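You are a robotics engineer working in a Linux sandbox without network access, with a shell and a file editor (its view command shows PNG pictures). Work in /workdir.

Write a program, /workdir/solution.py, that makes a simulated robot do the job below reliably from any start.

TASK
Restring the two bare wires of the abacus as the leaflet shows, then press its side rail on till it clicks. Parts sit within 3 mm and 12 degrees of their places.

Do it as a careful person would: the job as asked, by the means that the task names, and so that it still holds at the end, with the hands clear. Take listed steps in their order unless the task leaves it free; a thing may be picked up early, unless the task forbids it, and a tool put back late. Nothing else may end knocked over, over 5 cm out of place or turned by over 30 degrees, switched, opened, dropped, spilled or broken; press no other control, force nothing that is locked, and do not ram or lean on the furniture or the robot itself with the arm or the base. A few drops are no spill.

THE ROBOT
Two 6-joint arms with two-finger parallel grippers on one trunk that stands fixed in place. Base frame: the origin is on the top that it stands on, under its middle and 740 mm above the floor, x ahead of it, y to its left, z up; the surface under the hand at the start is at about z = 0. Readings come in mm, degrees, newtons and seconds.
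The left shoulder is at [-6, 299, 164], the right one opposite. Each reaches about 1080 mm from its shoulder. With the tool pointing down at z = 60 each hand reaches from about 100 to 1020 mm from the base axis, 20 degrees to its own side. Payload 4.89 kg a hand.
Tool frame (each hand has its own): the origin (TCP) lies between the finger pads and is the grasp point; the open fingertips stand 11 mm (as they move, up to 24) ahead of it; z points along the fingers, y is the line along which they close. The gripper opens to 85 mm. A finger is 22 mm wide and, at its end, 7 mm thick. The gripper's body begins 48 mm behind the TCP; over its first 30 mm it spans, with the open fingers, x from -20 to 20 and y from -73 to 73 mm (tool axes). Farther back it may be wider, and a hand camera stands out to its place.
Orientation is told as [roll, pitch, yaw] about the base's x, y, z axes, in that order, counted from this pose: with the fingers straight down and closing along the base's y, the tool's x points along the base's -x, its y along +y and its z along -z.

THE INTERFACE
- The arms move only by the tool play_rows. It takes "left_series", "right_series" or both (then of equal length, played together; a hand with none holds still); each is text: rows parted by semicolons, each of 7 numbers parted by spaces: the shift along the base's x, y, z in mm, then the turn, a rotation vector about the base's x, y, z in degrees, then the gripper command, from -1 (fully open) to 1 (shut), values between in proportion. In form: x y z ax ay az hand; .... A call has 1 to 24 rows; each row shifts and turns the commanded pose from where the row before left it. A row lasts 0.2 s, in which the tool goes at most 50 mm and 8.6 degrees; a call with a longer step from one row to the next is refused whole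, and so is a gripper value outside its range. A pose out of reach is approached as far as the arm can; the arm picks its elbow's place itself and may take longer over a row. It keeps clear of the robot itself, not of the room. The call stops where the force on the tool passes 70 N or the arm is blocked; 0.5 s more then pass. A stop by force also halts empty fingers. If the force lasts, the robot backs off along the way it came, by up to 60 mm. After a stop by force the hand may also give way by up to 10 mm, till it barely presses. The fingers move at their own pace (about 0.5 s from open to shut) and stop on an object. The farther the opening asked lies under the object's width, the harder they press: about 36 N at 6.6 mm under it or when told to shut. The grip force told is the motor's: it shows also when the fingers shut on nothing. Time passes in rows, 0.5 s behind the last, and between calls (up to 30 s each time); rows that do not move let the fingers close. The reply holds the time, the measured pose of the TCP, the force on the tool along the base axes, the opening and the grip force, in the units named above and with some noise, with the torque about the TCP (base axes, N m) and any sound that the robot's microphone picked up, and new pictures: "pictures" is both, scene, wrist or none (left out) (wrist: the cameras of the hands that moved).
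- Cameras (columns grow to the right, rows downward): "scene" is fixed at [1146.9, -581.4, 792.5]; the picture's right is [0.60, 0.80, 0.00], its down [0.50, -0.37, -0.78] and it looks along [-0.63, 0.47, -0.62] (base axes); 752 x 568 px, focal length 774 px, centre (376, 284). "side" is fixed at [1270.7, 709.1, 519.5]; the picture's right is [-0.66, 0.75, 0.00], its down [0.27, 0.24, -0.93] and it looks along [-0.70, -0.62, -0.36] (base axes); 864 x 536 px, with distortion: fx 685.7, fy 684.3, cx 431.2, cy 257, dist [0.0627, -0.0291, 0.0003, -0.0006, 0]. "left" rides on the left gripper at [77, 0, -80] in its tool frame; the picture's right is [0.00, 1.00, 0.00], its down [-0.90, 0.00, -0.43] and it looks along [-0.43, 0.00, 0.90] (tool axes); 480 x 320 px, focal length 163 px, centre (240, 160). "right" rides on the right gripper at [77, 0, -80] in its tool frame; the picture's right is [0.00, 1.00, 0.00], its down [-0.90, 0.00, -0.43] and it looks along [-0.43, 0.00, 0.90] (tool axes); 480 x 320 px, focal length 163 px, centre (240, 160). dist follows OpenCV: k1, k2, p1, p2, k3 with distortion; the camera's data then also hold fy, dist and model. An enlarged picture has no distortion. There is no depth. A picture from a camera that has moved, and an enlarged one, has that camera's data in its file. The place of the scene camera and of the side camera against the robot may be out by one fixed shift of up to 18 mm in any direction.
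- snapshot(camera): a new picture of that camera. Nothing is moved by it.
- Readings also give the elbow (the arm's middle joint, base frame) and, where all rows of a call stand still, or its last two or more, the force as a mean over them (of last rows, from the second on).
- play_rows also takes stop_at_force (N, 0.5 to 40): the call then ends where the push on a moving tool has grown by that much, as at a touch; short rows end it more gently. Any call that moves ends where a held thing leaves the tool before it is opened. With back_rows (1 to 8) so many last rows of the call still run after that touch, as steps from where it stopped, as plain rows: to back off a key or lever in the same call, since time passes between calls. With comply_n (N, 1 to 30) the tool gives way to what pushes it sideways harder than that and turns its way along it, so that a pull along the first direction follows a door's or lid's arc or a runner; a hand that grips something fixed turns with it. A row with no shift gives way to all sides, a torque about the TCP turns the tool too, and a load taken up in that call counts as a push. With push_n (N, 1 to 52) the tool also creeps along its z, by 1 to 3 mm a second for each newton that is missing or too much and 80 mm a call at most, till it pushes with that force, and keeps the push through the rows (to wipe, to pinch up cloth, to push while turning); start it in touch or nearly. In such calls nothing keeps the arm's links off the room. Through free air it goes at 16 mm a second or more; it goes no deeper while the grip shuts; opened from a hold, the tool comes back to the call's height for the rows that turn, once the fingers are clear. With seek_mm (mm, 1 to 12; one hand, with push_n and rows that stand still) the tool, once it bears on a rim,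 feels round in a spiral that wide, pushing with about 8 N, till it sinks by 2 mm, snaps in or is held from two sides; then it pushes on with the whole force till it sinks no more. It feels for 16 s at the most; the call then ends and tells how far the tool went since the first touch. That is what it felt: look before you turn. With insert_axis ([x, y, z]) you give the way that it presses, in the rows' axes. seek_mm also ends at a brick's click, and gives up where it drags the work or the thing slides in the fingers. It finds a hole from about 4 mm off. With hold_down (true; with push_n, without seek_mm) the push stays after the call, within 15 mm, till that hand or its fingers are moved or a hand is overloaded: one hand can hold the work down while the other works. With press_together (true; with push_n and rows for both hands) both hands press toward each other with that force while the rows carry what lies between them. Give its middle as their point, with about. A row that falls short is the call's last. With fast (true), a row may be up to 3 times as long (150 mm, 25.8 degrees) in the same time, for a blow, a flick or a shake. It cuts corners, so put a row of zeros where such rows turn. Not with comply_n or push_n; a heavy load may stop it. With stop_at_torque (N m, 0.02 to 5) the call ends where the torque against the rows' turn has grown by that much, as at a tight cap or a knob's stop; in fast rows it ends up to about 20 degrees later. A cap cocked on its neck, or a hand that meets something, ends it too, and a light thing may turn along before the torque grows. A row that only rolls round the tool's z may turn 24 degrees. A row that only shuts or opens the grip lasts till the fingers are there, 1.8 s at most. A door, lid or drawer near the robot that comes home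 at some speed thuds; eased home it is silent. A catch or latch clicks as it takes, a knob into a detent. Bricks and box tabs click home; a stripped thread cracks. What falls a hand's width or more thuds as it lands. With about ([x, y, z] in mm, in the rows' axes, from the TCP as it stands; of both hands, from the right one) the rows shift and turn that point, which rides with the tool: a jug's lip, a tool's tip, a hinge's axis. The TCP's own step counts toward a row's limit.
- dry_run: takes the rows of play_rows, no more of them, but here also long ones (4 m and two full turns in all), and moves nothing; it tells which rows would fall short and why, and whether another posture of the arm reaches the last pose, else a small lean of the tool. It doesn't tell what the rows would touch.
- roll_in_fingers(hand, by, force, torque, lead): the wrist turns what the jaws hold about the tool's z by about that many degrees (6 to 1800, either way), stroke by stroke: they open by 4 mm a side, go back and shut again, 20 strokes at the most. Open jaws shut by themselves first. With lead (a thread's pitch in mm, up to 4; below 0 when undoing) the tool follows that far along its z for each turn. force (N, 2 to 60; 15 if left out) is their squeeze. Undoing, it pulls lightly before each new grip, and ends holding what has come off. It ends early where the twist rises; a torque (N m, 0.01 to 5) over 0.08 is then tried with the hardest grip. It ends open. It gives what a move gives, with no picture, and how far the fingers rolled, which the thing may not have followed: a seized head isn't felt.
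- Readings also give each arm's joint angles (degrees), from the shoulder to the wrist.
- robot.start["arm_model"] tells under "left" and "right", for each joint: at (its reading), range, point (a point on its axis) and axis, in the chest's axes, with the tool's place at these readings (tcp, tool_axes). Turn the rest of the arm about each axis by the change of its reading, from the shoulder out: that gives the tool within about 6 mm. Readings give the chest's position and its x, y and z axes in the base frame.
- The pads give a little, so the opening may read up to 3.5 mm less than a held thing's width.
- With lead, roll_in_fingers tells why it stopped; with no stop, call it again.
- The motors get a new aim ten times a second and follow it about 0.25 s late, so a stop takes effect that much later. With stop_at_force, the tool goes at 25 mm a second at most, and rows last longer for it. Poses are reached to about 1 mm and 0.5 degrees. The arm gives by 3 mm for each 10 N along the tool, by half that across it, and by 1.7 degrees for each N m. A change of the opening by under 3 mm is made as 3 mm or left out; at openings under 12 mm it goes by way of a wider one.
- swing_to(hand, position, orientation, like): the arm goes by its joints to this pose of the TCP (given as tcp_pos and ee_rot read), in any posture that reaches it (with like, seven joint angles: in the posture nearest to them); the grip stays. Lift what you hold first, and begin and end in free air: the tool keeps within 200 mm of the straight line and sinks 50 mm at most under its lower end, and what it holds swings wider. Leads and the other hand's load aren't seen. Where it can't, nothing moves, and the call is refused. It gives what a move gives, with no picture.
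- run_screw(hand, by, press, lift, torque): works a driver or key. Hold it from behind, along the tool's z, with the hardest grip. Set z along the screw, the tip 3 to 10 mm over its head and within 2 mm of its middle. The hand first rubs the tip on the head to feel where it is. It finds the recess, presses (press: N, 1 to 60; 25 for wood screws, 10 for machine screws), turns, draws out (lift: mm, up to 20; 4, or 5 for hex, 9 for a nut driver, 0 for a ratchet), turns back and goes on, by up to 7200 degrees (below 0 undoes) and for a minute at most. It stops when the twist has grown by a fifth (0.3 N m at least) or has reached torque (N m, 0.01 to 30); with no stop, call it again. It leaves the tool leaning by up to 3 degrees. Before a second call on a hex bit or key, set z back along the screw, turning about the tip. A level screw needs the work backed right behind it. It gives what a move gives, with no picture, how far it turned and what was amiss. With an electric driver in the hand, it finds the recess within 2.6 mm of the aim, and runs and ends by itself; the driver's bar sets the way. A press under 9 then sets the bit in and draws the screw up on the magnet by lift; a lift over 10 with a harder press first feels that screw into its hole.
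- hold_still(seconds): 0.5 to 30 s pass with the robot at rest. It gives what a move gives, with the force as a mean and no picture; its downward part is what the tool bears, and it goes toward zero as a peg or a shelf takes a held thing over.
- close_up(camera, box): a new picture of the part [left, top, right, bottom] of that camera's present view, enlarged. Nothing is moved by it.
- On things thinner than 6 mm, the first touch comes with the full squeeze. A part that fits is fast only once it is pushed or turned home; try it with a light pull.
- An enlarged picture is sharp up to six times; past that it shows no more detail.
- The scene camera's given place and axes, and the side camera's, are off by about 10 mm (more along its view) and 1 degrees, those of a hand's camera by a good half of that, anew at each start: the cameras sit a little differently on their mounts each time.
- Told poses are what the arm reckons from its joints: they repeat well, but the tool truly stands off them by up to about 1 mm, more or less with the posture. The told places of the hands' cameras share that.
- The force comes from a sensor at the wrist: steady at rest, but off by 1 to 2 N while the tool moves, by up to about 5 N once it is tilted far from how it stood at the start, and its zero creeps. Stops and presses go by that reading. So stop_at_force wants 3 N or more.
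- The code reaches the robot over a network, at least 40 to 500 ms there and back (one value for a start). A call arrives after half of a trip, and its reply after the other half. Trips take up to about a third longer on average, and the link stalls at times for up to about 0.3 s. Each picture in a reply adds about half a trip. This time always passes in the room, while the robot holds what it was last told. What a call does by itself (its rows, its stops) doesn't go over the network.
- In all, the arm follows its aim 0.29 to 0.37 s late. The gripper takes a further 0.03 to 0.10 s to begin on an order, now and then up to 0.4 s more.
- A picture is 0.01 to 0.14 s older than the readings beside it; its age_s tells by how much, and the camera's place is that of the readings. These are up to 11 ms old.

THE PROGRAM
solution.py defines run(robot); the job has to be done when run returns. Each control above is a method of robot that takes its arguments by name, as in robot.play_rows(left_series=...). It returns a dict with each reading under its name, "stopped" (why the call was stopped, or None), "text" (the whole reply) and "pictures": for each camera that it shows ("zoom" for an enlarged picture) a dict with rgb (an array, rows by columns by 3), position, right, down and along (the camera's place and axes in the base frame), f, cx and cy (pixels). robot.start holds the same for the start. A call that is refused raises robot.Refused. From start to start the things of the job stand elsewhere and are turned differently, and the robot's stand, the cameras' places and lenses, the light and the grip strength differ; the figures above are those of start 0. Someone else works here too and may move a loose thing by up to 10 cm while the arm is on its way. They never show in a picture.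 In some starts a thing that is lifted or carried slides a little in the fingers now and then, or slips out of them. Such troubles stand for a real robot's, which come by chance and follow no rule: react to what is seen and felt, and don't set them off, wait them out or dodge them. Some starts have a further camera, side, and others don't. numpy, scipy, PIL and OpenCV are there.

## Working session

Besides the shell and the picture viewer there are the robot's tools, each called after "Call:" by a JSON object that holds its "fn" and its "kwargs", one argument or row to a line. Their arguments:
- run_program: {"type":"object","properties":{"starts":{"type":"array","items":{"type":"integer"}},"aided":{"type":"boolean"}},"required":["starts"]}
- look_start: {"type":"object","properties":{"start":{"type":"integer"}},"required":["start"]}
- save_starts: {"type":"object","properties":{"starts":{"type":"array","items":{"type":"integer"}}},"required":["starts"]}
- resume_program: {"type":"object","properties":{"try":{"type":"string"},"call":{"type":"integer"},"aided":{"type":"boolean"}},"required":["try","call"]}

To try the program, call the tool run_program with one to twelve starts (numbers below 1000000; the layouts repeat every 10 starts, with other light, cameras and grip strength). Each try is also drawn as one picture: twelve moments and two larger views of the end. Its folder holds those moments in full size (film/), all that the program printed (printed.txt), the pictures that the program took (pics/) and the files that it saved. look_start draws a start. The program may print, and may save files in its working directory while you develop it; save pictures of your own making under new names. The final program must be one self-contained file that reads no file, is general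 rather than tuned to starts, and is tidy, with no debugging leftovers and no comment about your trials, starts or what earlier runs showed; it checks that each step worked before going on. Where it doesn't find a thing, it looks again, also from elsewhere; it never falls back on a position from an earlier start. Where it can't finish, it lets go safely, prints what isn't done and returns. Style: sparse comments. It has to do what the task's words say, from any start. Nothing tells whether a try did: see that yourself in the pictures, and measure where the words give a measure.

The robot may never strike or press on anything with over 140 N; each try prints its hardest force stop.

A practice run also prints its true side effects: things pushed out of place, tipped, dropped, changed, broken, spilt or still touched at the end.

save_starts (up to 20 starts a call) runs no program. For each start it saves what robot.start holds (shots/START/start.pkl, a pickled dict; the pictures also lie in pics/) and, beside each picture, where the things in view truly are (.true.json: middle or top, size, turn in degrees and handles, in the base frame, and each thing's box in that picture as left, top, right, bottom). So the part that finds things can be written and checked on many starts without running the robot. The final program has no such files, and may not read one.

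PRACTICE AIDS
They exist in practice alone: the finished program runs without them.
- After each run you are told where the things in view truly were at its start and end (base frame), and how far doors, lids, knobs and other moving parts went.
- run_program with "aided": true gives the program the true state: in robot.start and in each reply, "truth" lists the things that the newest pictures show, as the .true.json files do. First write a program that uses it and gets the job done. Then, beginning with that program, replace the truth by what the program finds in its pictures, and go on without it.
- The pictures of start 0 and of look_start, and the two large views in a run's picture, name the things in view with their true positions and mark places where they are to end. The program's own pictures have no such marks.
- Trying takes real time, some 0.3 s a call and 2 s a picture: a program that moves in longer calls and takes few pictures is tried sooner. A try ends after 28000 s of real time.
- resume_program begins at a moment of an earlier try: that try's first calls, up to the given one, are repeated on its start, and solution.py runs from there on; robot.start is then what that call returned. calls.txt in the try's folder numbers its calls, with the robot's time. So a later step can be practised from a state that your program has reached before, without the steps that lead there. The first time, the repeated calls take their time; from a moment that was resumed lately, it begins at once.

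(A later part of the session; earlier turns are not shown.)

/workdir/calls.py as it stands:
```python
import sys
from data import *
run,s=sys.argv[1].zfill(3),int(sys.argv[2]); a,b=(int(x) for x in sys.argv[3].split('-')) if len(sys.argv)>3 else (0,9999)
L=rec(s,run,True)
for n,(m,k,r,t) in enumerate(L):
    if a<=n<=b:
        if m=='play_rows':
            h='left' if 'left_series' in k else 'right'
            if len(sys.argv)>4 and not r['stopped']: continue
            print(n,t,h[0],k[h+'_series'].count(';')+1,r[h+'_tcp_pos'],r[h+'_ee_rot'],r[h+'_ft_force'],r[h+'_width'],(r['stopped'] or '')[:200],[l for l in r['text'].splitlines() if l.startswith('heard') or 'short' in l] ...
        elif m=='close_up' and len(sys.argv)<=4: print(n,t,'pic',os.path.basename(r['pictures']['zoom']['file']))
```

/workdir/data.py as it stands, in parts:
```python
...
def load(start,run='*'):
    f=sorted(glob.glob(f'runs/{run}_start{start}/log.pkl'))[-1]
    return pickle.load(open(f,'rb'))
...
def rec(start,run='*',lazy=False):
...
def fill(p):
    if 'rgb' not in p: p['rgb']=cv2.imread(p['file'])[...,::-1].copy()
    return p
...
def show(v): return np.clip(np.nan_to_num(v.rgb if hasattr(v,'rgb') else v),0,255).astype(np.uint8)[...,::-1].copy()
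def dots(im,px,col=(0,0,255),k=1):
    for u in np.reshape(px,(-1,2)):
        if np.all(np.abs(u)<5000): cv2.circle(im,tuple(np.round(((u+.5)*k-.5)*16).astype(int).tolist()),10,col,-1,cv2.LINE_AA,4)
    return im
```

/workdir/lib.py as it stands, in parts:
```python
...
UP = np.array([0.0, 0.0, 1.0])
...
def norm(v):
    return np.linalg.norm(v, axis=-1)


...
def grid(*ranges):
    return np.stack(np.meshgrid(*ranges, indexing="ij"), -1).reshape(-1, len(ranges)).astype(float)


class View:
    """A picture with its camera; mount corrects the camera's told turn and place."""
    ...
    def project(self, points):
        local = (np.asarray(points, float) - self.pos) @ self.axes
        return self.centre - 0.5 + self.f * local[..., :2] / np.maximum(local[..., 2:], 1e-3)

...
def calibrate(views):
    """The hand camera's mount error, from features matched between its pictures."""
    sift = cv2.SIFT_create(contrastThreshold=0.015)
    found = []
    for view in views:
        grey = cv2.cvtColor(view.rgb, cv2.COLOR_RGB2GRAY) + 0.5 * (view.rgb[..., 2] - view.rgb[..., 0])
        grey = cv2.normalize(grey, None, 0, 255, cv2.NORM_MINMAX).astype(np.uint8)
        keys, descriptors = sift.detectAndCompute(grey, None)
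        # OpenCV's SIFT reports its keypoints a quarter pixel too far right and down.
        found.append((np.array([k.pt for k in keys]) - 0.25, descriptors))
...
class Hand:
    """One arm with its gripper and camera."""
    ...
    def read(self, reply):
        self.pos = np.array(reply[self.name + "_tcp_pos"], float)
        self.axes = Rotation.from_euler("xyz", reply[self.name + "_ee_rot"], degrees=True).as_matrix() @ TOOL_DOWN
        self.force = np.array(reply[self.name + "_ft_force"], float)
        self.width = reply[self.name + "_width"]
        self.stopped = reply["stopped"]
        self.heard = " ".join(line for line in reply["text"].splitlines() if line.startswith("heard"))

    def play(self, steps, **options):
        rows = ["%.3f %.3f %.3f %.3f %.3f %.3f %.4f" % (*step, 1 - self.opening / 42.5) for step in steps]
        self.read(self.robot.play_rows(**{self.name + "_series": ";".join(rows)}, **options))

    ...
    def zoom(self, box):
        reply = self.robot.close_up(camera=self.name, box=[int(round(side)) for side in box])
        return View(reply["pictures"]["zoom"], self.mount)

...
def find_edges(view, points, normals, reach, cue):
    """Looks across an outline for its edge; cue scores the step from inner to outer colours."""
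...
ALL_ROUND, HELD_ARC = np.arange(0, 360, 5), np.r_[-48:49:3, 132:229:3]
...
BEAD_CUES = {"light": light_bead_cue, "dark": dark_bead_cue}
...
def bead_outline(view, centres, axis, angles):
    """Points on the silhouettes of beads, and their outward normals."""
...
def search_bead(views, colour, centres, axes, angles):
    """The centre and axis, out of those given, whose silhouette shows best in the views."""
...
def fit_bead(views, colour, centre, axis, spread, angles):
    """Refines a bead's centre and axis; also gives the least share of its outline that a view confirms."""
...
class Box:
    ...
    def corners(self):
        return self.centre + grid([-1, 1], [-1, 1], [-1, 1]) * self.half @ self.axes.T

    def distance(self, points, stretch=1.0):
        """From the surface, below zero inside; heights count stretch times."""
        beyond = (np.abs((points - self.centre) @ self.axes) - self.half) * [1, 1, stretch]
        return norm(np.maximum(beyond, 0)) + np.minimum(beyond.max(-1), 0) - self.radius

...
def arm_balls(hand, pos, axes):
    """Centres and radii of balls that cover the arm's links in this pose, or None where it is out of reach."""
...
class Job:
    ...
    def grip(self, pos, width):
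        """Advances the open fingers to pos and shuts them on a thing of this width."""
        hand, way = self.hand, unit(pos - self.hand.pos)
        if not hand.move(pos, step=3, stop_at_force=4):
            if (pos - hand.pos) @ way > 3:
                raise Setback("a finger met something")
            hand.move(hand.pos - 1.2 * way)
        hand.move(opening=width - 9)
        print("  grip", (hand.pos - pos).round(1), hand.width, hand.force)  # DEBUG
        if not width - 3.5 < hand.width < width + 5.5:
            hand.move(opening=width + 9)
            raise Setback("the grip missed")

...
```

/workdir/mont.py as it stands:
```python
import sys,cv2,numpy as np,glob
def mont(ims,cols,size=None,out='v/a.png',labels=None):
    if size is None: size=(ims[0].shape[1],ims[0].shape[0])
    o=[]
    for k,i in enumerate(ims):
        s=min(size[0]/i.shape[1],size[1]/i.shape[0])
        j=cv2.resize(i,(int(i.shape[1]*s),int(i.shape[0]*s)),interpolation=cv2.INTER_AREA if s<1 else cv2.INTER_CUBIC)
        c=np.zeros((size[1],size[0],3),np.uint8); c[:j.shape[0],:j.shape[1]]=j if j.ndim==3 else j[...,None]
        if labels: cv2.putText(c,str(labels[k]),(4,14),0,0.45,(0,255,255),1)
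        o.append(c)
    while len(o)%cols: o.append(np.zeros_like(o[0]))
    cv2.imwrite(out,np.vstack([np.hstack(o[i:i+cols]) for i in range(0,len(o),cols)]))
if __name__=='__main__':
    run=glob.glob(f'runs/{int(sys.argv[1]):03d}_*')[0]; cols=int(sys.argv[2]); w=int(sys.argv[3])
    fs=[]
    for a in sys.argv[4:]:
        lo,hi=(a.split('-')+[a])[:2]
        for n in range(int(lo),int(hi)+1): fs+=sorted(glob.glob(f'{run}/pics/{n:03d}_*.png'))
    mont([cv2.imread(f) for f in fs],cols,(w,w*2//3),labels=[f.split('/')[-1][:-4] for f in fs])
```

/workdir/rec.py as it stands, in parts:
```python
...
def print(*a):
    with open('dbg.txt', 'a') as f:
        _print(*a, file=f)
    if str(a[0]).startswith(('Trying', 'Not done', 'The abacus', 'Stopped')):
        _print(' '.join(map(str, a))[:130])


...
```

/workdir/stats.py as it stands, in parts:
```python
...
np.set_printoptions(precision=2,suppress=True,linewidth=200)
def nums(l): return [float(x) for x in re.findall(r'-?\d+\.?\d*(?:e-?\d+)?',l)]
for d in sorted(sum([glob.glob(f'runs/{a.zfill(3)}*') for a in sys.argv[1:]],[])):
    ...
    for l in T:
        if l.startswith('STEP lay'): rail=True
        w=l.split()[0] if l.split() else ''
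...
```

```bash
cd /workdir && cat > held.py <<'E'
from data import *
from lib import *
def held_sets(run,s):
    """(colour, view, hand pos, hand axes, grip info, line)"""
    L=rec(s,run,True); mounts={}; out=[]
    class R: start=L[0][2]
    H={n:Hand(R,n) for n in('left','right')}
    T=open(f'runs/{run}_start{s}/dbg.txt').read().splitlines(); lines=[]
    for i,l in enumerate(T):
        if l.startswith('STEP lay'): break
        if l.startswith('  sight'): col=l.split()[1]
        if l.startswith('  plan'): c=np.array(l[l.rindex('[')+1:l.rindex(']')].split(),float)
        if l.startswith('  held'): lines.append((col,c,l,T[i+2] if 'insert' in T[i+2] else ''))
    k=0
    for n,e in enumerate(L):
        if e[0]=='note': mounts[e[1]['hand']]=e[1]['mount']
        if e[0]=='play_rows':
            h=H['left' if 'left_series' in e[1] else 'right']; h.read(e[2])
        if e[3]=='thread' and e[0]=='close_up' and L[n-1][0]=='close_up':
            out.append((*lines[k],View(fill(e[2]['pictures']['zoom']),mounts[h.name]),h.pos.copy(),h.axes.copy(),h.width,h.name)); k+=1
    return out
E
cat > t_v.py <<'E'
from held import *
ims=[]
for s,idx in ((79,(0,1,2,3)),(71,(0,)),(74,(6,)),(77,(0,)),(72,(0,)),(75,(0,))):
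    S=held_sets('018',s)
    for i in idx:
        col,c,l,ins,v,pos,axes,w,hn=S[i]
        guess=pos+axes@c
        shifts = grid(np.arange(-9, 9.1, 0.6), [-0.6, 0, 0.6], [0]) @ axes.T
        f = search_bead([v], col, guess + shifts, [UP], HELD_ARC)
        f, t, share = fit_bead([v], col, *f, (2, 2, 0.5, 2, 2), HELD_ARC)
        print(s,i,hn,((f-guess)@axes),share,ins[:14])
        im=show(v); dots(im,v.project(bead_outline(v,f,t,HELD_ARC)[0])); ims.append(im)
cv2.imwrite('v/a.png',np.vstack([np.hstack(ims[i:i+3]) for i in (0,3,6)]))
E
python3 t_v.py
```

```text
79 0 right [ 1.   -0.33  0.23] 0.7878787878787878   insert True 
79 1 right [-0.08 -0.42 -0.03] 0.4090909090909091   insert False
79 2 right [-0.54  0.05  0.03] 0.5151515151515151   insert False
79 3 right [-1.42  0.47  0.03] 0.48484848484848486   insert False
71 0 right [-1.24 -0.18 -0.01] 0.36363636363636365 
74 6 right [-0.24 -0.44 -0.13] 0.6212121212121212   insert True 
77 0 right [-0.62 -0.47 -0.06] 0.3939393939393939 
72 0 right [-3.25 -0.12  0.01] 0.5303030303030303   insert True 
75 0 right [ 0.11  0.12 -0.42] 0.7727272727272727   insert True 
```

View /workdir/v/a.png

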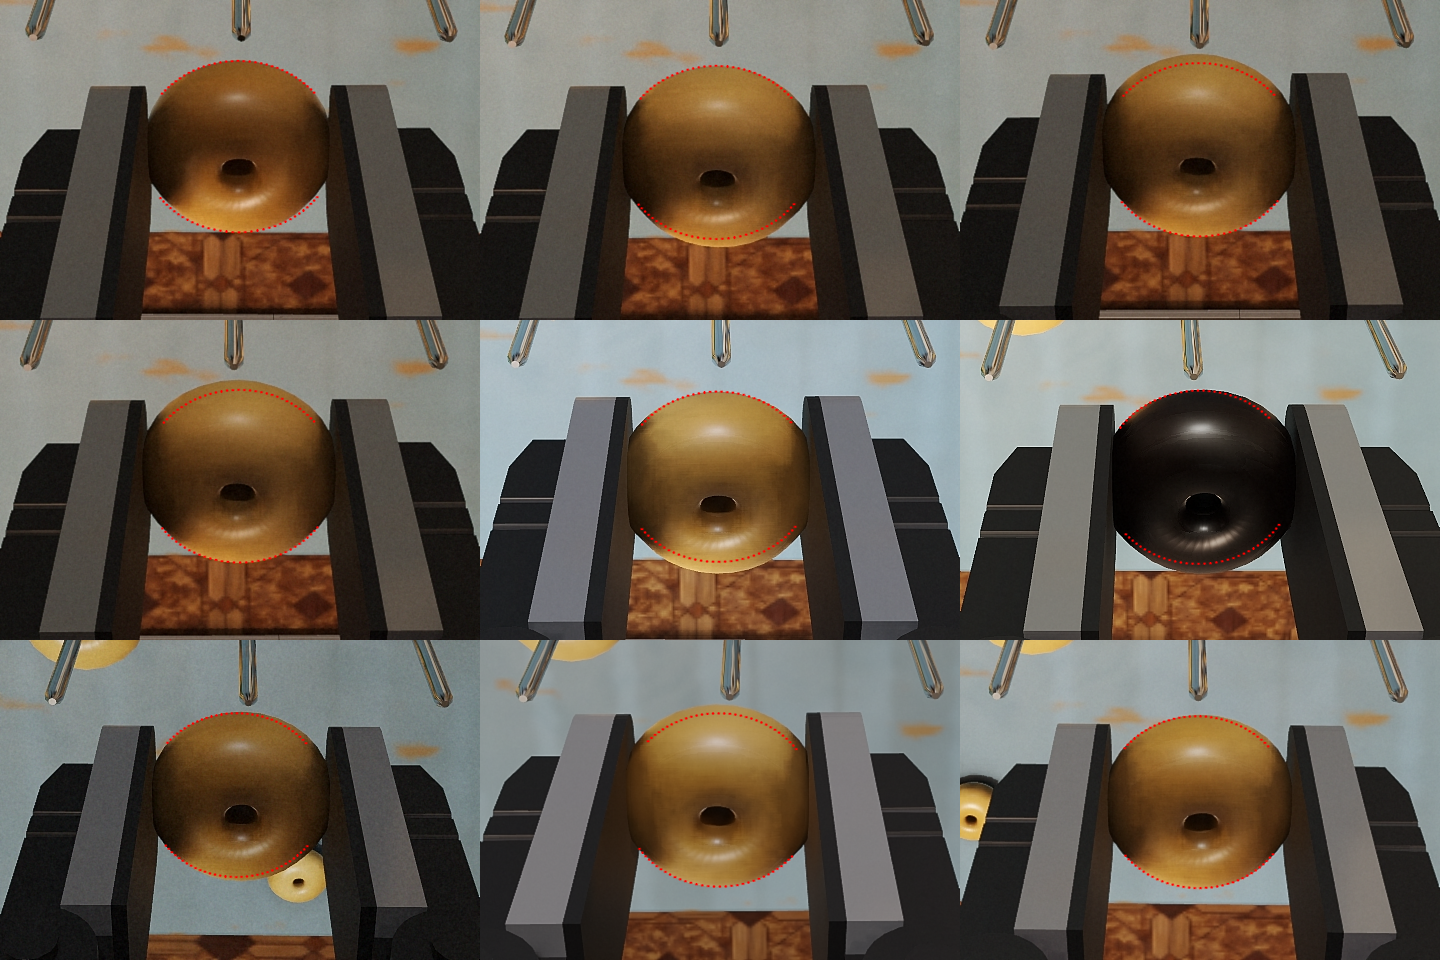

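```bash
cd /workdir && cat > t_v.py <<'E'
from held import *
import lib
for s in (79,72,75):
    S=held_sets('018',s); print('==',s)
    for i,(col,c,l,ins,v,pos,axes,w,hn) in enumerate(S[:14]):
        guess=pos+axes@c
        # top and bottom edge on the centre line, independently
        res=[]
        for arc in (np.r_[-20:21:2],np.r_[160:201:2]):
            pts,nr=bead_outline(v,guess,UP,arc)
            e,ac,st,seen=find_edges(v,pts,nr,25,BEAD_CUES[col])
            res.append(np.median(np.sum((e-v.project(pts))*ac,1))*norm(guess-v.pos)/v.f)
        print(i,col[0],hn[0],c,'w',w,'f %.0f'%v.f,'top %.2f bottom %.2f  sum %.2f'%(*res,sum(res)),((v.pos-pos)@axes).round(1),ins[9:40])
E
python3 t_v.py
```

```text
== 79
0 l r [ 0.   0.  19.3] w 24.3 f 966 top -1.10 bottom 0.89  sum -0.21 [ 83.1  -1.1 -76.9] True [  0.    0.1 -18.8] [-0.8 
1 l r [ 0.   0.  19.3] w 24.3 f 966 top 1.12 bottom -0.12  sum 1.00 [ 83.   -1.  -77.2] False [ 0.3  0.2 -6.5] [-0.5  0
2 l r [ 0.   0.  19.3] w 24.3 f 966 top 0.46 bottom 0.73  sum 1.18 [ 83.6  -0.9 -76.7] False [ 0.4  0.1 -7.6] [-0.6  0
3 l r [ 0.   0.  19.3] w 24.3 f 966 top 1.13 bottom 0.07  sum 1.21 [ 82.9  -0.5 -77.2] False [ 0.2  0.1 -5.7] [-0.3  0
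4 l r [ 0.   0.  19.3] w 24.3 f 966 top 1.18 bottom 0.34  sum 1.52 [ 83.4  -0.8 -77.2] True [  0.6  -0.2 -18.8] [-0.3 
5 l r [ 0.   0.  19.3] w 24.3 f 966 top 1.92 bottom -0.86  sum 1.06 [ 83.5  -0.5 -77.1] True [  0.4  -0.7 -19.1] [-0.7 
6 l r [ 0.   0.  19.3] w 24.3 f 966 top 1.13 bottom 0.00  sum 1.13 [ 83.3  -0.8 -77.1] False [ 0.   0.  -7.2] [-0.4  0
7 l r [ 0.   0.  19.3] w 24.3 f 966 top 1.25 bottom -0.11  sum 1.15 [ 83.2  -0.9 -77.1] False [ 0.1  0.3 -6.4] [-0.8  0
8 l r [ 0.   0.  19.3] w 24.3 f 966 top 1.41 bottom -0.28  sum 1.13 [ 83.   -0.7 -77.1] False [ 0.4 -0.1 -7.4] [-0.3 -0
9 l r [ 0.   0.  19.3] w 24.3 f 966 top 1.64 bottom -0.13  sum 1.51 [ 83.1  -0.7 -77.1] True [  0.4   0.2 -18.8] [-0.1 
10 d r [ 0.   0.  19.3] w 24.3 f 966 top 0.97 bottom 0.04  sum 1.01 [ 83.5  -0.7 -77.5] True [  0.   -0.2 -19.2] [-0.6 
11 d r [ 0.   0.  19.3] w 24.3 f 966 top 0.61 bottom 0.47  sum 1.07 [ 83.6  -1.4 -77.1] True [  0.5   0.  -19. ] [-0.4 
12 l r [ 0.   0.  19.3] w 24.3 f 966 top 0.85 bottom 0.28  sum 1.13 [ 83.5  -0.6 -77.2] False [ 0.1  0.1 -6.5] [-1.2  0
13 l r [ 0.   0.  19.3] w 24.3 f 966 top 0.78 bottom 0.38  sum 1.17 [ 83.6  -0.8 -77.2] False [ 0.4  0.2 -7.3] [-0.8 -0
== 72
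0 l r [ 0.   0.  19.3] w 22.9 f 899 top 2.52 bottom -1.70  sum 0.81 [ 69.1   4.6 -74. ] True [  0.3   0.2 -19.9] [0.3 0
1 l r [ 0.   0.  19.3] w 24.4 f 899 top 1.19 bottom -0.36  sum 0.84 [ 69.8   5.  -74. ] True [  0.4   0.2 -18.9] [-0.1 
2 l r [ 0.   0.  19.3] w 24.0 f 899 top 0.25 bottom 0.45  sum 0.70 [ 70.   5. -74.] True [  0.7  -0.3 -19.4] [-0.2 
3 l r [ 0.   0.  19.3] w 24.4 f 910 top 0.35 bottom 0.11  sum 0.45 [ 70.    4.7 -73.9] True [  0.1   0.1 -19.5] [-0.5 
4 d r [ 0.   0.  19.3] w 24.4 f 910 top 0.88 bottom -0.44  sum 0.44 [ 70.    5.2 -73.6] True [  0.3   0.2 -18.6] [-0.4 
5 d r [ 0.   0.  19.3] w 22.4 f 899 top 1.47 bottom -0.85  sum 0.62 [ 69.8   5.1 -73.9] True [ -0.2   0.  -18.5] [ 0.  
6 l r [ 0.   0.  19.3] w 24.4 f 884 top 1.13 bottom -0.19  sum 0.94 [ 69.9   4.7 -74. ] True [  0.3  -0.2 -19.3] [-0.3 
7 l r [ 0.   0.  19.3] w 22.9 f 899 top 1.75 bottom -1.23  sum 0.52 [ 69.5   5.1 -74. ] True [  0.1   0.5 -19.3] [-0.3 
8 l r [ 0.   0.  19.3] w 22.9 f 899 top 1.66 bottom -0.64  sum 1.02 [ 70.2   4.8 -73.8] True [  0.2   0.1 -19.6] [-0.3 
9 l r [ 0.   0.  19.3] w 22.9 f 910 top 0.60 bottom -0.03  sum 0.57 [ 69.9   5.  -74.1] True [  0.    0.5 -19.2] [-0.3 
10 l r [ 0.   0.  19.3] w 22.9 f 915 top 0.27 bottom 0.45  sum 0.72 [ 70.2   5.1 -74.3] True [  0.5   0.  -19.2] [-0.7 
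11 d r [ 0.   0.  19.3] w 24.4 f 899 top 0.28 bottom 0.25  sum 0.53 [ 69.3   5.3 -74. ] True [  0.9  -0.3 -19.3] [-0.7 
12 d r [ 0.   0.  19.3] w 24.0 f 899 top 1.05 bottom -0.38  sum 0.67 [ 69.9   5.1 -73.7] True [  0.4  -0.1 -19.5] [-0.5 
13 l r [ 0.   0.  19.3] w 22.9 f 899 top 0.56 bottom -0.16  sum 0.40 [ 69.8   4.9 -74. ] True [  0.4  -0.3 -19. ] [-0.3 
== 75
0 l r [ 0.   0.  19.3] w 24.4 f 966 top 0.59 bottom 0.23  sum 0.82 [ 83.2  -2.3 -82.7] True [ -0.2  -0.1 -19.2] [0.8 0
1 l r [ 0.   0.  19.3] w 24.4 f 966 top 0.51 bottom 0.24  sum 0.75 [ 83.1  -2.3 -82.4] True [  0.6   0.7 -19. ] [0.6 0
2 l r [ 0.   0.  19.3] w 24.4 f 966 top 2.05 bottom -1.22  sum 0.83 [ 82.3  -2.2 -82.8] True [  0.   -0.2 -19.4] [0.2 0
3 l r [ 0.   0.  19.3] w 24.4 f 966 top 0.01 bottom 0.81  sum 0.82 [ 82.6  -2.9 -82.7] True [ -0.2   0.  -19.2] [0.6 0
4 d r [ 0.   0.  19.3] w 24.4 f 966 top -1.45 bottom 2.09  sum 0.65 [ 83.   -2.8 -82.7] True [  0.1  -0.3 -17.9] [0.4 1
5 d r [ 0.   0.  19.3] w 23.5 f 966 top 0.72 bottom -0.22  sum 0.51 [ 83.2  -2.1 -82.5] True [ -0.3   0.6 -19.2] [0.3 1
6 l r [ 0.   0.  19.3] w 24.4 f 966 top 1.02 bottom -0.28  sum 0.74 [ 82.3  -1.8 -82.8] True [  1.2  -0.1 -19. ] [0.  0
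7 l l [ 0.   0.  19.3] w 23.5 f 948 top 1.39 bottom -0.59  sum 0.80 [ 71.7   0.  -79. ] True [  0.2  -0.3 -19.5] [0.  0
8 l l [ 0.   0.  19.3] w 23.5 f 954 top -1.11 bottom 1.61  sum 0.49 [ 71.9  -0.3 -78.8] True [  0.1  -0.1 -18.5] [-0.3 
9 l l [ 0.   0.  19.3] w 22.9 f 943 top 1.24 bottom -0.28  sum 0.97 [ 70.7  -0.  -79.1] True [  0.4  -0.1 -19.3] [-0.2 
10 l r [ 0.   0.  19.3] w 24.4 f 966 top 1.02 bottom -0.43  sum 0.59 [ 82.   -2.2 -82.8] True [  0.6  -0.1 -19.2] [-0.1 
11 d l [ 0.   0.  19.3] w 24.4 f 948 top 0.32 bottom -0.05  sum 0.26 [ 70.8  -0.2 -78.8] True [  0.4   0.3 -18.8] [0.  0
12 d l [ 3.   0.  19.3] w 22.9 f 943 top -0.29 bottom 0.47  sum 0.18 [ 71.4  -0.3 -78.8] True [ -0.3   0.  -19.3] [-0.1 
13 l l [ 0.   0.  19.3] w 23.5 f 954 top -0.31 bottom 0.81  sum 0.49 [ 71.4  -0.3 -79.2] True [  0.4  -0.2 -18.9] [-0.5 
```

```bash
cd /workdir && cat > t_v.py <<'E'
from held import *
for run,s in [('017',70),('017',73)]+[('018',s) for s in (71,72,83,74,75,76,77,78,79)]:
    S=held_sets(run,s); L=rec(s,run,True)
    T=open(f'runs/{run}_start{s}/dbg.txt').read().splitlines()
    press=[(e[1],e[2]) for e in L if e[3]=='press' and e[0]=='play_rows' and 'stop_at_force' in e[1]]
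    for hn in ('left','right'):
        sums=[]
        for col,c,l,ins,v,pos,axes,w,h in S:
            if h!=hn or abs(axes[2,2])<.99: continue
            guess=pos+axes@c; res=[]
            for arc in (np.r_[-20:21:2],np.r_[160:201:2]):
                pts,nr=bead_outline(v,guess,UP,arc)
                e,ac,st,seen=find_edges(v,pts,nr,25,BEAD_CUES[col])
                res.append(np.median(np.sum((e-v.project(pts))*ac,1))*norm(guess-v.pos)/v.f)
            sums.append((sum(res),(res[0]-res[1])/2))
        g=[l for l in T if l.startswith('gauge '+hn)]
        if sums: print(s,hn[0],len(sums),'sum, shift',np.median(sums,0),' '.join(g[0].split()[2:]).replace('[ ','[')[:85],[r[hn+'_tcp_pos'][2] for k,r in press if hn+'_series' in k])
E
python3 t_v.py
```

```text
70 l 11 sum, shift [0.35 0.16] [0.06 0.03 -0.12 -0.53 1.31 1.35] [503.49 80.41 -0.82 90.16] [1. 0.84 0.79 0.96 0.95] [214.1]
70 r 2 sum, shift [0.51 0.89] [0.08 0. -0.12 -1.09 0.65 -0.75] [5.0516e+02 7.9380e+01 2.4000e-01 9.0250e+01] [0.99  []
73 r 13 sum, shift [0.62 0.64] [0.14 0.11 -0.05 -0.01 0.35 0.5 ] [5.0465e+02 -1.1955e+02 1.6000e-01 9.0170e+01] [0.9 []
71 l 8 sum, shift [ 0.61 -0.03] [0.06 0.19 -0.13 -0.04 1.27 0.08] [5.0434e+02 7.9500e+01 4.3000e-01 9.0220e+01] [0.96 [214.3]
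71 r 7 sum, shift [0.7  1.32] [-0.12 0.08 -0.06 0. -0.59 0.03] [504.97 79.73 1.89 90.14] [0.97 0.87 0.87 1. 0.97] []
72 r 14 sum, shift [0.64 0.66] [0.09 -0.08 -0.09 0.04 -0.05 0.03] [5.0519e+02 -1.1998e+02 2.3000e-01 9.0100e+01] [1. [213.0]
83 r 14 sum, shift [0.41 0.07] [0.2 -0.08 0.07 -0.54 0.95 0.11] [504.89 -119.37 -0.72 89.91] [1. 0.76 0.85 0.97 1. ] [213.3]
74 r 18 sum, shift [0.77 0.41] [-0.07 -0.03 0.06 0.05 0.23 -0.26] [504.79 -119.79 0.97 89.96] [0.97 0.95 0.92 1. 0.9 [214.3]
75 l 6 sum, shift [ 0.49 -0.1 ] [0.04 0.05 0.07 -0.17 1.15 0.41] [5.0452e+02 7.9970e+01 -3.6000e-01 8.9910e+01] [0.96 [214.5]
75 r 8 sum, shift [0.75 0.32] [-0.15 0.06 0.04 -0.43 -0.7 0.67] [504.7 80.44 0.76 89.98] [1. 0.87 0.87 1. 1. ] []
76 r 14 sum, shift [0.65 0.59] [0.28 -0.07 -0.08 -1.11 0.81 0.55] [5.0511e+02 -1.2037e+02 2.8000e-01 9.0260e+01] [0. [214.1]
77 r 17 sum, shift [0.65 0.12] [0.05 0.07 0.04 -0.73 -0.59 -0.16] [505.14 -120.07 0.62 90.06] [0.99 0.97 0.97 1. 1.  [214.1]
78 l 14 sum, shift [ 0.52 -0.28] [0.05 -0.16 0.04 0.97 0.51 0.03] [5.0405e+02 1.2968e+02 -4.9000e-01 8.9890e+01] [0.95 [214.4]
79 r 30 sum, shift [1.12 0.59] [-0.05 -0.14 -0.15 0.77 0.21 -0.32] [505.9 -119.9 1.69 90.23] [1. 0.91 0.92 0.96 1. ] [215.7]
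```

```bash
cd /workdir && cat > slips.py <<'E'
import sys
from data import *
import re
tot={}
for d in sorted(sum([glob.glob(f'runs/{a.zfill(3)}*') for a in sys.argv[1:]],[])):
    run,s=d[5:8],int(d.split('start')[1]); L=rec(s,run,True); held=None; n_ok=[]
    for n,(m,k,r,t) in enumerate(L):
        if m!='play_rows': continue
        h='left' if 'left_series' in k else 'right'; cmd=(1-float(k[h+'_series'].split()[-1]))*42.5; w=r[h+'_width']
        if held is None and t in('pick','rail') and cmd<17 and w>20: held=[(n,t,r[h+'_tcp_pos'],w,'')]
        elif held is not None:
            if cmd>17: n_ok.append(held[0][3]); held=None; continue
            held.append((n,t,r[h+'_tcp_pos'],w,' '.join(l for l in r['text'].splitlines() if l.startswith('heard'))+(r['stopped'] or '')[:75]))
            if w<19:
                print(s,h,'after',len(n_ok)); [print('    ',*x) for x in held[:1]+held[1:][-3:]]; held=None
    print(s,'carries ok',len(n_ok),'corner',sum(w>23.7 for w in n_ok))
E
python3 slips.py 17 18
```

```text
70 carries ok 15 corner 10
73 carries ok 13 corner 11
71 left after 5
     185 pick [493.3, -251.9, 34.1] 24.4 
     186 pick [493.0, -251.9, 179.2] 13.3 stopped in row 4 (left hand): the held thing left the tool; the commanded p
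71 left after 13
     419 pick [624.1, 403.6, 36.1] 24.1 
     420 pick [624.5, 403.4, 230.6] 22.9 
     421 thread [593.7, 223.2, 230.3] 15.9 heard: thudstopped in row 6 (left hand): the held thing left the tool; the commanded p
71 right after 13
     455 pick [670.2, -81.7, 25.9] 24.4 
     456 pick [669.6, -81.9, 229.8] 24.4 
     457 thread [591.8, 77.5, 230.6] 16.5 heard: thudstopped in row 6 (right hand): the held thing left the tool; the commanded 
71 carries ok 17 corner 9
72 carries ok 15 corner 7
74 right after 7
     230 pick [408.0, -128.2, 26.0] 24.4 
     231 pick [407.9, -128.2, 229.7] 24.4 
     232 thread [434.1, -120.2, 230.5] 13.2 heard: thudstopped in row 1 (right hand): the held thing left the tool; the commanded 
74 carries ok 19 corner 9
75 carries ok 15 corner 10
76 carries ok 17 corner 10
77 carries ok 19 corner 16
78 left after 11
     271 pick [554.6, -203.9, 35.1] 24.5 
     272 pick [554.6, -203.5, 229.8] 24.5 
     273 thread [560.0, -104.9, 230.4] 15.3 heard: thudstopped in row 3 (left hand): the held thing left the tool; the commanded p
78 carries ok 16 corner 9
79 carries ok 15 corner 9
83 right after 9
     286 pick [619.2, -198.1, 24.2] 24.4 
     287 pick [619.8, -197.9, 229.2] 24.4 
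     288 thread [575.7, -118.7, 229.7] 16.4 heard: thudstopped in row 6 (right hand): the held thing left the tool; the commanded 
83 right after 12
     380 pick [599.2, 55.4, 35.8] 24.4 
     381 pick [599.5, 55.4, 229.9] 13.6 heard: thudstopped in row 5 (right hand): the held thing left the tool; the commanded 
83 carries ok 16 corner 10
```

```bash
cd /workdir && for s in 71 74 78 83; do echo == $s; grep -E "^survey|Trying" runs/018_start$s/dbg.txt | sed -E 's/^survey \[[^]]*\] [0-9.]+ \[[^]]*\] [0-9.]+ //; s/[(),'"'"']//g' | cut -c1-230; done; echo == 72; python3 calls.py 18 72 38-47 | cut -c1-160;  grep -E "^survey|Trying" runs/018_start72/dbg.txt | sed -E 's/^survey \[[^]]*\] [0-9.]+ \[[^]]*\] [0-9.]+ //; s/[(),'"'"']//g' | cut -c1-260; grep -B7 "grip missed" runs/018_start72/dbg.txt | grep raw
```

```text
== 71
[d 496 240 0 d 624 404 0 d 558 -254 0 d 494 -252 0 l 430 -184 0 l 494 -196 0 l 466 334 0 l 494 -138 0 l 484 284 0 l 670 208 0 l 658 -372 0 l 626 -196 0 l 556 -196 0 l 560 -140 0]
Trying again: the bead does not show in the fingers
[d 624 404 0 d 558 -254 0 d 496 240 0 d 496 -252 0 l 406 14 0 l 494 -196 0 l 494 -138 0 l 484 284 0 l 670 208 0 l 466 334 0 l 626 -196 0 l 660 -370 0 l 558 -194 0 l 560 -138 0]
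Trying again: a part slipped out of the fingers
[d 516 -342 0 d 624 406 0 d 496 242 0 d 558 -254 0 l 494 -194 0 l 660 -370 0 l 494 -138 0 l 626 -196 0 l 558 -194 0 l 560 -138 0]
Trying again: the bead does not show in the fingers
[d 624 404 0 d 496 242 0 l 406 16 0 l 658 -370 0 l 626 -196 0 l 558 -194 0 l 560 -138 0]
Trying again: a part slipped out of the fingers
[d 670 -82 0 d 496 242 0 l 660 -370 0]
Trying again: a part slipped out of the fingers
[d 522 -70 0 d 496 242 0 l 660 -370 0]
Trying again: a bead is not where it was
[d 522 -70 0 l 660 -370 0 d 480 226 16]
== 74
[d 556 -454 0 d 592 60 0 d 472 -454 0 d 594 160 0 l 424 -186 0 l 494 -394 0 l 492 -336 0 l 416 -524 0 l 558 -338 0 l 680 -46 0 l 502 122 0 l 624 -396 0 l 556 -394 0 l 546 70 0 d 478 26 13]
Trying again: the bead does not show in the fingers
[d 592 60 0 l 424 -186 0 d 596 158 0 l 406 -128 0 l 626 -396 0 l 680 -46 0 l 502 122 0 l 548 70 0 d 478 26 16]
Trying again: a part slipped out of the fingers
[d 592 60 0 d 594 160 0 l 424 -186 0 l 410 -126 0 l 548 70 0 l 680 -46 0 l 626 -396 0 l 502 122 0 d 478 26 14]
Trying again: the bead does not show in the fingers
[d 590 60 0 d 594 160 0 l 424 -186 0 l 408 -128 0 l 680 -46 0 l 502 122 0 l 626 -396 0 l 546 68 0 d 476 26 15]
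Trying again: the bead does not show in the fingers
[d 592 60 0 l 408 -144 0 d 596 158 0 l 544 68 0 d 478 26 14]
== 78
[l 390 -282 0 l 494 -144 0 l 494 -86 0 l 558 -144 0 l 626 -146 0 l 560 -88 0 d 558 -202 0 d 474 -186 0 l 486 334 0 d 588 392 0 l 514 412 0 l 666 2 0 l 676 428 0 d 590 328 0 d 482 274 19]
Trying again: a part slipped out of the fingers
[d 604 -164 0 d 590 392 0 l 676 426 0]
== 83
[d 610 104 0 d 598 58 0 l 494 -394 0 l 492 -334 0 l 440 -540 0 l 558 -394 0 l 624 -394 0 l 560 -336 0 d 494 -450 0 l 620 -196 0 d 556 -452 0 l 680 156 0 l 486 88 0 l 484 174 0 d 478 28 15 l 458 274 20]
Trying again: a bead is not where it was
[d 610 104 0 d 598 58 0 l 442 -354 0 l 492 -336 0 l 556 -394 0 l 440 -540 0 l 624 -394 0 l 558 -338 0 d 492 -448 0 d 554 -450 0 l 620 -198 0 l 680 156 0 l 486 88 0 l 484 174 0 d 480 26 13]
Trying again: a part slipped out of the fingers
[d 610 104 0 d 598 58 0 l 586 -132 0 l 682 154 0 l 484 174 0 d 484 28 18]
Trying again: a part slipped out of the fingers
[d 576 -28 0 d 610 104 0 l 584 -134 0 d 478 26 12]
== 72
38 pick r 6 [494.3, -336.3, 228.8] [0.1, 0.3, 0.1] [0.2, -0.1, -0.2] 32.8  []
39 pick pic 045_zoom.png
40 pick r 4 [493.2, -336.1, 81.2] [-0.1, 0.1, -0.4] [-0.3, -0.2, 0.2] 32.8  []
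41 pick pic 047_zoom.png
42 pick r 16 [493.2, -335.7, 34.8] [-0.1, 0.1, -0.4] [-0.4, 0.0, 0.1] 32.8  []
43 pick r 1 [493.2, -335.7, 34.7] [-0.1, 0.1, -0.4] [-0.6, 0.1, -0.3] 16.1  []
44 pick r 1 [493.1, -335.7, 34.7] [-0.1, 0.1, -0.4] [-0.2, 0.0, -0.2] 34.1  []
45 survey r 5 [493.1, -335.6, 230.2] [-0.1, 0.0, -0.4] [-0.2, -0.3, -0.4] 34.1  []
46 survey r 8 [514.4, -39.2, 339.8] [-0.2, 0.1, 0.1] [0.2, -0.3, 0.1] 85.1  []
47 survey pic 055_zoom.png
[d 598 42 0 d 590 144 0 l 412 306 0 l 494 -336 0 l 584 -440 0 d 494 -450 0 l 628 -334 0 l 560 -338 0 l 626 -442 0 d 538 -436 0 l 558 -394 0 l 490 154 0 l 702 -324 0 l 486 86 0 d 480 26 17]
Trying again: the grip missed
[d 590 144 0 d 598 42 0 l 412 306 0 l 584 -442 0 d 494 -450 0 l 626 -336 0 l 560 -338 0 d 536 -438 0 l 624 -442 0 l 422 -402 0 l 558 -394 0 l 702 -326 0 l 488 154 0 l 486 86 0 d 480 26 19]
Trying again: the grip missed
[d 598 42 0 l 412 304 0 d 590 144 0 l 626 -336 0 l 626 -442 0 l 486 86 0 l 488 152 0 l 700 -326 0 d 480 26 18]
  raw [ 492.5 -335.6   18.1] tilt 7
  raw [ 492.4 -335.5   18.4] tilt 3
  raw [ 623.8 -441.7   17.9] tilt 7
  raw [ 623.6 -441.6   19.2] tilt 2
```

```bash
cd /workdir && python3 calls.py 18 76 0-999 stops | grep -v "push on\|force" | cut -c1-220; python3 - <<'E'
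from data import *
L=rec(76,'018',True)
n=[i for i,e in enumerate(L) if e[2].get('stopped') and 'upper arm' in e[2]['stopped']][0]
for e in L[n-4:n+3]:
    r=e[2]
    if e[0]=='play_rows': print(e[3],list(e[1])[0],e[1][list(e[1])[0]].count(';')+1,e[1][list(e[1])[0]].split(';')[0],r['right_tcp_pos'],r['right_ee_rot'],r['right_joint angles'],r['left_tcp_pos'])
print(n)
E
grep -A3 "STEP lay" runs/018_start76/dbg.txt | cut -c1-200
```

```text
346 rail r 14 [562.9, 288.6, 235.8] [-2.3, -0.5, 79.0] [-0.4, 0.6, 0.2] 85.2 stopped in row 14 (right hand): the arm was blocked (upper arm on something outside); the commanded pose is now the measured one ['right hand o
349 rail r 2 [563.1, 290.4, 248.0] [-2.8, -1.2, 79.7] [0.0, -0.5, 0.3] 85.2 stopped in row 2 (right hand): the arm was blocked (upper arm on something outside); the commanded pose is now the measured one ['right hand out
357 rail r 6 [573.9, 249.0, 257.1] [-0.4, 3.4, 88.9] [-0.4, 0.0, -0.1] 22.0 stopped in row 6 (right hand): the arm was blocked (upper arm on something outside); the commanded pose is now the measured one ['right hand out
count right_series 1 0.000 0.000 39.700 0.000 0.000 0.000 0.2471 [507.1, -88.8, 230.7] [-0.2, -0.2, 0.3] [22.7, 8.7, 0.0, 97.9, 106.6, 90.2, 22.4] [320.1, 299.8, 580.0]
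count right_series 3 -27.364 -0.120 -3.567 0.092 -4.933 0.007 -0.1765 [425.1, -88.5, 219.2] [0.2, -14.9, 0.2] [30.1, -3.9, 0.0, 117.6, 126.9, 97.2, 29.0] [320.1, 299.6, 580.0]
rail right_series 1 0.000 0.000 10.800 0.000 0.000 0.000 -0.1765 [425.0, -88.7, 230.2] [0.2, -14.8, 0.3] [30.1, -4.5, 0.0, 116.4, 124.8, 97.1, 28.9] [320.1, 299.8, 580.0]
rail right_series 14 11.421 31.428 0.343 -1.631 1.025 6.332 -1.0000 [562.9, 288.6, 235.8] [-2.3, -0.5, 79.0] [46.2, 63.3, 0.0, 9.0, 73.9, 91.7, -32.8] [320.0, 299.8, 580.1]
346
STEP lay
  rail [576.5 318.7  17.3] [ -1.   -4.1 -91. ] 0.9
  plan right 89 [-4.  1.  0.] [-70.    0.   23.5]
  close 0.6944444444444444
```

```bash
cd /workdir && cat > t_v.py <<'E'
from data import *
from lib import *
L=rec(76,'018',True)
mounts={}
for e in L:
    if e[0]=='note': mounts[e[1]['hand']]=e[1]['mount']
S=pickle.load(open('v/scene36.pkl','rb')); leaf=S.tall[1]; print(leaf.corners().round())
class R: start=L[0][2]
H=[Hand(R,n) for n in('left','right')]; h=H[1]
for n in range(343,360):
    e=L[n]
    if e[0]!='play_rows': continue
    r=e[2]; h.read(r); b=arm_balls(h,h.pos,h.axes)
    g=None if b is None else (leaf.distance(b[:,:3])-b[:,3])
    print(n,h.pos,r['right_ee_rot'],r['right_joint angles'],None if g is None else (g.min().round(1),b[g.argmin()].round()),(r['stopped'] or '')[:70])
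print(L[346][2]['text'][:900])
E
python3 t_v.py; ls runs/018_start76/film
```

```text
[[353. -68.  -5.]
 [205. -94. 255.]
 [277. 350.  -5.]
 [130. 323. 255.]
 [359. -66.  -1.]
 [212. -93. 259.]
 [284. 351.  -1.]
 [137. 324. 259.]]
343 [425.1 -88.5 219.2] [0.2, -14.9, 0.2] [30.1, -3.9, 0.0, 117.6, 126.9, 97.2, 29.0] (np.float64(141.9), array([ 279., -138.,  430.,   48.])) 
345 [425.  -88.7 230.2] [0.2, -14.8, 0.3] [30.1, -4.5, 0.0, 116.4, 124.8, 97.1, 28.9] (np.float64(152.3), array([ 279., -139.,  442.,   48.])) 
346 [562.9 288.6 235.8] [-2.3, -0.5, 79.0] [46.2, 63.3, 0.0, 9.0, 73.9, 91.7, -32.8] None stopped in row 14 (right hand): the arm was blocked (upper arm on some
349 [563.1 290.4 248. ] [-2.8, -1.2, 79.7] [46.3, 64.5, 0.0, 4.8, 71.9, 91.6, -33.4] None stopped in row 2 (right hand): the arm was blocked (upper arm on somet
352 [575.5 250.5 230.7] [0.9, 3.9, 89.1] [43.9, 62.5, 0.0, 10.0, 69.1, 92.1, -45.0] None 
353 [575.3 250.3  80.3] [0.5, 4.2, 89.0] [44.1, 58.6, 0.0, 39.8, 95.2, 92.6, -44.8] (np.float64(40.9), array([ 167., -124.,  336.,   54.])) 
355 [575.3 250.2  45. ] [0.5, 4.1, 89.0] [44.1, 59.9, 0.0, 42.6, 99.3, 92.6, -44.8] (np.float64(33.7), array([ 169., -122.,  330.,   54.])) 
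356 [575.8 251.   45.1] [0.5, 4.2, 89.0] [44.1, 60.1, 0.0, 42.2, 99.0, 92.6, -44.8] (np.float64(32.4), array([ 170., -121.,  329.,   54.])) 
357 [573.9 249.  257.1] [-0.4, 3.4, 88.9] [44.1, 64.8, 0.0, 1.6, 64.3, 92.7, -44.8] None stopped in row 6 (right hand): the arm was blocked (upper arm on somet
358 [ 407.7 -164.7  228.5] [-0.3, 0.0, 89.9] [18.2, -8.9, 0.0, 115.8, 107.1, 90.1, -71.7] (np.float64(186.8), array([ 407., -165.,  358.,   44.])) 
359 [ 408.6 -166.1   48.8] [0.1, 0.2, 90.0] [18.0, 7.0, 0.0, 131.7, 138.6, 90.1, -71.9] (np.float64(100.3), array([ 314., -196.,  291.,   48.])) 
clock: 490.6
left_tcp_pos: [320.0, 299.8, 580.1]
left_ee_rot: [0.2, 0.0, 0.2]
left_ft_force: [1.1, -0.5, 0.1]
left_moment: [0.08, 0.17, -0.01]
left_width: 85.2
left_grip_force: 0.0
left_joint angles: [-2.9, -19.5, 0.0, 68.5, 49.0, 90.2, -2.7]
left_elbow: [-81.8, 406.0, 564.9]
right_tcp_pos: [562.9, 288.6, 235.8]
right_ee_rot: [-2.3, -0.5, 79.0]
right_ft_force: [-0.4, 0.6, 0.2]
right_moment: [-0.09, -0.04, -0.02]
right_width: 85.2
right_grip_force: 0.2
right_joint angles: [46.2, 63.3, 0.0, 9.0, 73.9, 91.7, -32.8]
right_elbow: [318.0, -141.1, 355.0]
right hand out of reach, approached as far as the arm can: row 13 (row 13: joint 3 at its end (1 is at the shoulder); short by 29.0 mm and 6.0 degrees)
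right joints allow a turn about the tool's z of: [200.0, -140.0]
the right upper arm leant on something, up to 26 N
chest position: [-0.1, 0.1, 164.0]
chest axes: [[1.0, 0.0, 0.0001], [0.0, 1.0,
00_0s.png
01_23s.png
02_71s.png
03_101s.png
04_132s.png
05_165s.png
06_205s.png
07_256s.png
08_321s.png
09_424s.png
10_527s.png
11_621s.png
```

```bash
cd /workdir && cat > odd.py <<'E'
import sys,re
from data import *
known=re.compile(r'^(clock|left_|right_|chest|heard: (thud|snap)$|(left|right) joints allow|picture|pics|camera|$)')
for d in sorted(sum([glob.glob(f'runs/{a.zfill(3)}*') for a in sys.argv[1:]],[])):
    run,s=d[5:8],int(d.split('start')[1]); L=rec(s,run,True); seen={}
    for n,(m,k,r,t) in enumerate(L):
        if m!='play_rows': continue
        for l in r['text'].splitlines():
            if not known.match(l) and 'push on the' not in l and 'held thing left' not in l:
                key=(t,re.sub(r'-?\d+\.?\d*','#',l)[:60]); seen.setdefault(key,[]).append((n,l))
    for (t,_),v in seen.items(): print(s,t,[n for n,_ in v][:8],v[0][1][:150])
E
python3 odd.py 17 18 | cut -c1-220 | head -50
```

```text
70 seat [398] stopped in row 20 (left hand): the force on the tool changed by as much as was asked; the commanded pose now lies on the row's line, as far along as t
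70 press [409] stopped in row 14 (left hand): the force on the tool changed by as much as was asked; the commanded pose now lies on the row's line, as far along as t
73 None [1] the left upper arm leant on something, up to 13 N
73 lay [304, 305, 306, 307, 308, 309, 310] the right forearm leant on something, up to 70 N
73 lay [304, 305, 306, 307, 308, 309, 310] hardest press of base, trunk or arm so far: 67 N
73 lay [304, 305, 306, 307, 308, 309, 310] stops so far: 1
73 lay [304, 305, 306, 307, 308, 309, 310] stopped in row 5 (right hand): the arm was blocked (forearm on something outside); the commanded pose is now the measured one
71 thread [275] stopped in row 5 (right hand): the force on the tool changed by as much as was asked; the commanded pose now lies on the row's line, as far along as t
71 seat [610] stopped in row 21 (left hand): the force on the tool changed by as much as was asked; the commanded pose now lies on the row's line, as far along as t
71 press [621] stopped in row 15 (left hand): the force on the tool changed by as much as was asked; the commanded pose now lies on the row's line, as far along as t
72 seat [420] stopped in row 22 (right hand): the force on the tool changed by as much as was asked; the commanded pose now lies on the row's line, as far along as 
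72 press [431] stopped in row 16 (right hand): the force on the tool changed by as much as was asked; the commanded pose now lies on the row's line, as far along as 
74 thread [132] stopped in row 10 (right hand): the force on the tool changed by as much as was asked; the commanded pose now lies on the row's line, as far along as 
74 lay [181, 405, 506] stopped in row 14 (right hand): the force on the tool changed by as much as was asked; the commanded pose now lies on the row's line, as far along as 
74 seat [551] stopped in row 20 (left hand): the force on the tool changed by as much as was asked; the commanded pose now lies on the row's line, as far along as t
74 press [563] stopped in row 16 (right hand): the force on the tool changed by as much as was asked; the commanded pose now lies on the row's line, as far along as 
75 pick [334, 336] the left upper arm leant on something, up to 11 N
75 seat [368] stopped in row 20 (left hand): the force on the tool changed by as much as was asked; the commanded pose now lies on the row's line, as far along as t
75 press [379] stopped in row 16 (left hand): the force on the tool changed by as much as was asked; the commanded pose now lies on the row's line, as far along as t
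76 lay [299, 360] stopped in row 9 (right hand): the force on the tool changed by as much as was asked; the commanded pose now lies on the row's line, as far along as t
76 rail [346, 349, 357] right hand out of reach, approached as far as the arm can: row 13 (row 13: joint 3 at its end (1 is at the shoulder); short by 29.0 mm and 6.0 degrees
76 rail [346, 349, 352, 353, 357] the right upper arm leant on something, up to 26 N
76 rail [346, 349, 352, 353, 355, 356, 357, 396] stops so far: 1
76 rail [346, 349, 357] stopped in row 14 (right hand): the arm was blocked (upper arm on something outside); the commanded pose is now the measured one
76 rail [349, 352, 353, 355, 356, 357, 396, 399] hardest press of base, trunk or arm so far: 78 N
76 lay [358] the right upper arm leant on something, up to 67 N
76 lay [358, 359, 360, 361, 362, 363] hardest press of base, trunk or arm so far: 78 N
76 lay [358, 359, 360, 361, 362, 363] stops so far: 3
76 survey [364, 367, 370, 373, 376, 377, 380, 383] hardest press of base, trunk or arm so far: 78 N
76 survey [364, 367, 370, 373, 376, 377, 380, 383] stops so far: 3
76 railcheck [390, 393, 420, 421, 424, 432, 433, 436] hardest press of base, trunk or arm so far: 78 N
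76 railcheck [390, 393, 420, 421, 424, 432, 433, 436] stops so far: 3
76 seat [408, 410, 412, 413, 414, 415, 416, 417] hardest press of base, trunk or arm so far: 78 N
76 seat [408, 410, 412, 413, 414, 415, 416, 417] stops so far: 3
76 seat [418] stopped in row 20 (right hand): the force on the tool changed by as much as was asked; the commanded pose now lies on the row's line, as far along as 
76 press [427, 428, 429, 430, 431] hardest press of base, trunk or arm so far: 78 N
76 press [427, 428, 429, 430, 431] stops so far: 3
76 press [429] stopped in row 16 (right hand): the force on the tool changed by as much as was asked; the commanded pose now lies on the row's line, as far along as 
77 lay [99, 146, 440] stopped in row 13 (right hand): the force on the tool changed by as much as was asked; the commanded pose now lies on the row's line, as far along as 
77 seat [504] stopped in row 20 (right hand): the force on the tool changed by as much as was asked; the commanded pose now lies on the row's line, as far along as 
77 press [515] stopped in row 15 (right hand): the force on the tool changed by as much as was asked; the commanded pose now lies on the row's line, as far along as 
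78 pick [348, 351] the left upper arm leant on something, up to 5 N
78 lay [356] stopped in row 13 (left hand): the force on the tool changed by as much as was asked; the commanded pose now lies on the row's line, as far along as t
78 seat [399] stopped in row 19 (left hand): the force on the tool changed by as much as was asked; the commanded pose now lies on the row's line, as far along as t
78 press [410] stopped in row 14 (left hand): the force on the tool changed by as much as was asked; the commanded pose now lies on the row's line, as far along as t
79 thread [69, 80, 88, 135, 142, 151, 221, 232] stopped in row 10 (right hand): the force on the tool changed by as much as was asked; the commanded pose now lies on the row's line, as far along as 
79 rail [461, 464] right hand out of reach, approached as far as the arm can: row 12 (row 12: joint 3 at its end (1 is at the shoulder); short by 30.0 mm and 5.0 degrees
79 rail [461] the right upper arm leant on something, up to 35 N
79 seat [482] stopped in row 20 (right hand): the force on the tool changed by as much as was asked; the commanded pose now lies on the row's line, as far along as 
79 press [493] stopped in row 17 (right hand): the force on the tool changed by as much as was asked; the commanded pose now lies on the row's line, as far along as 
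```

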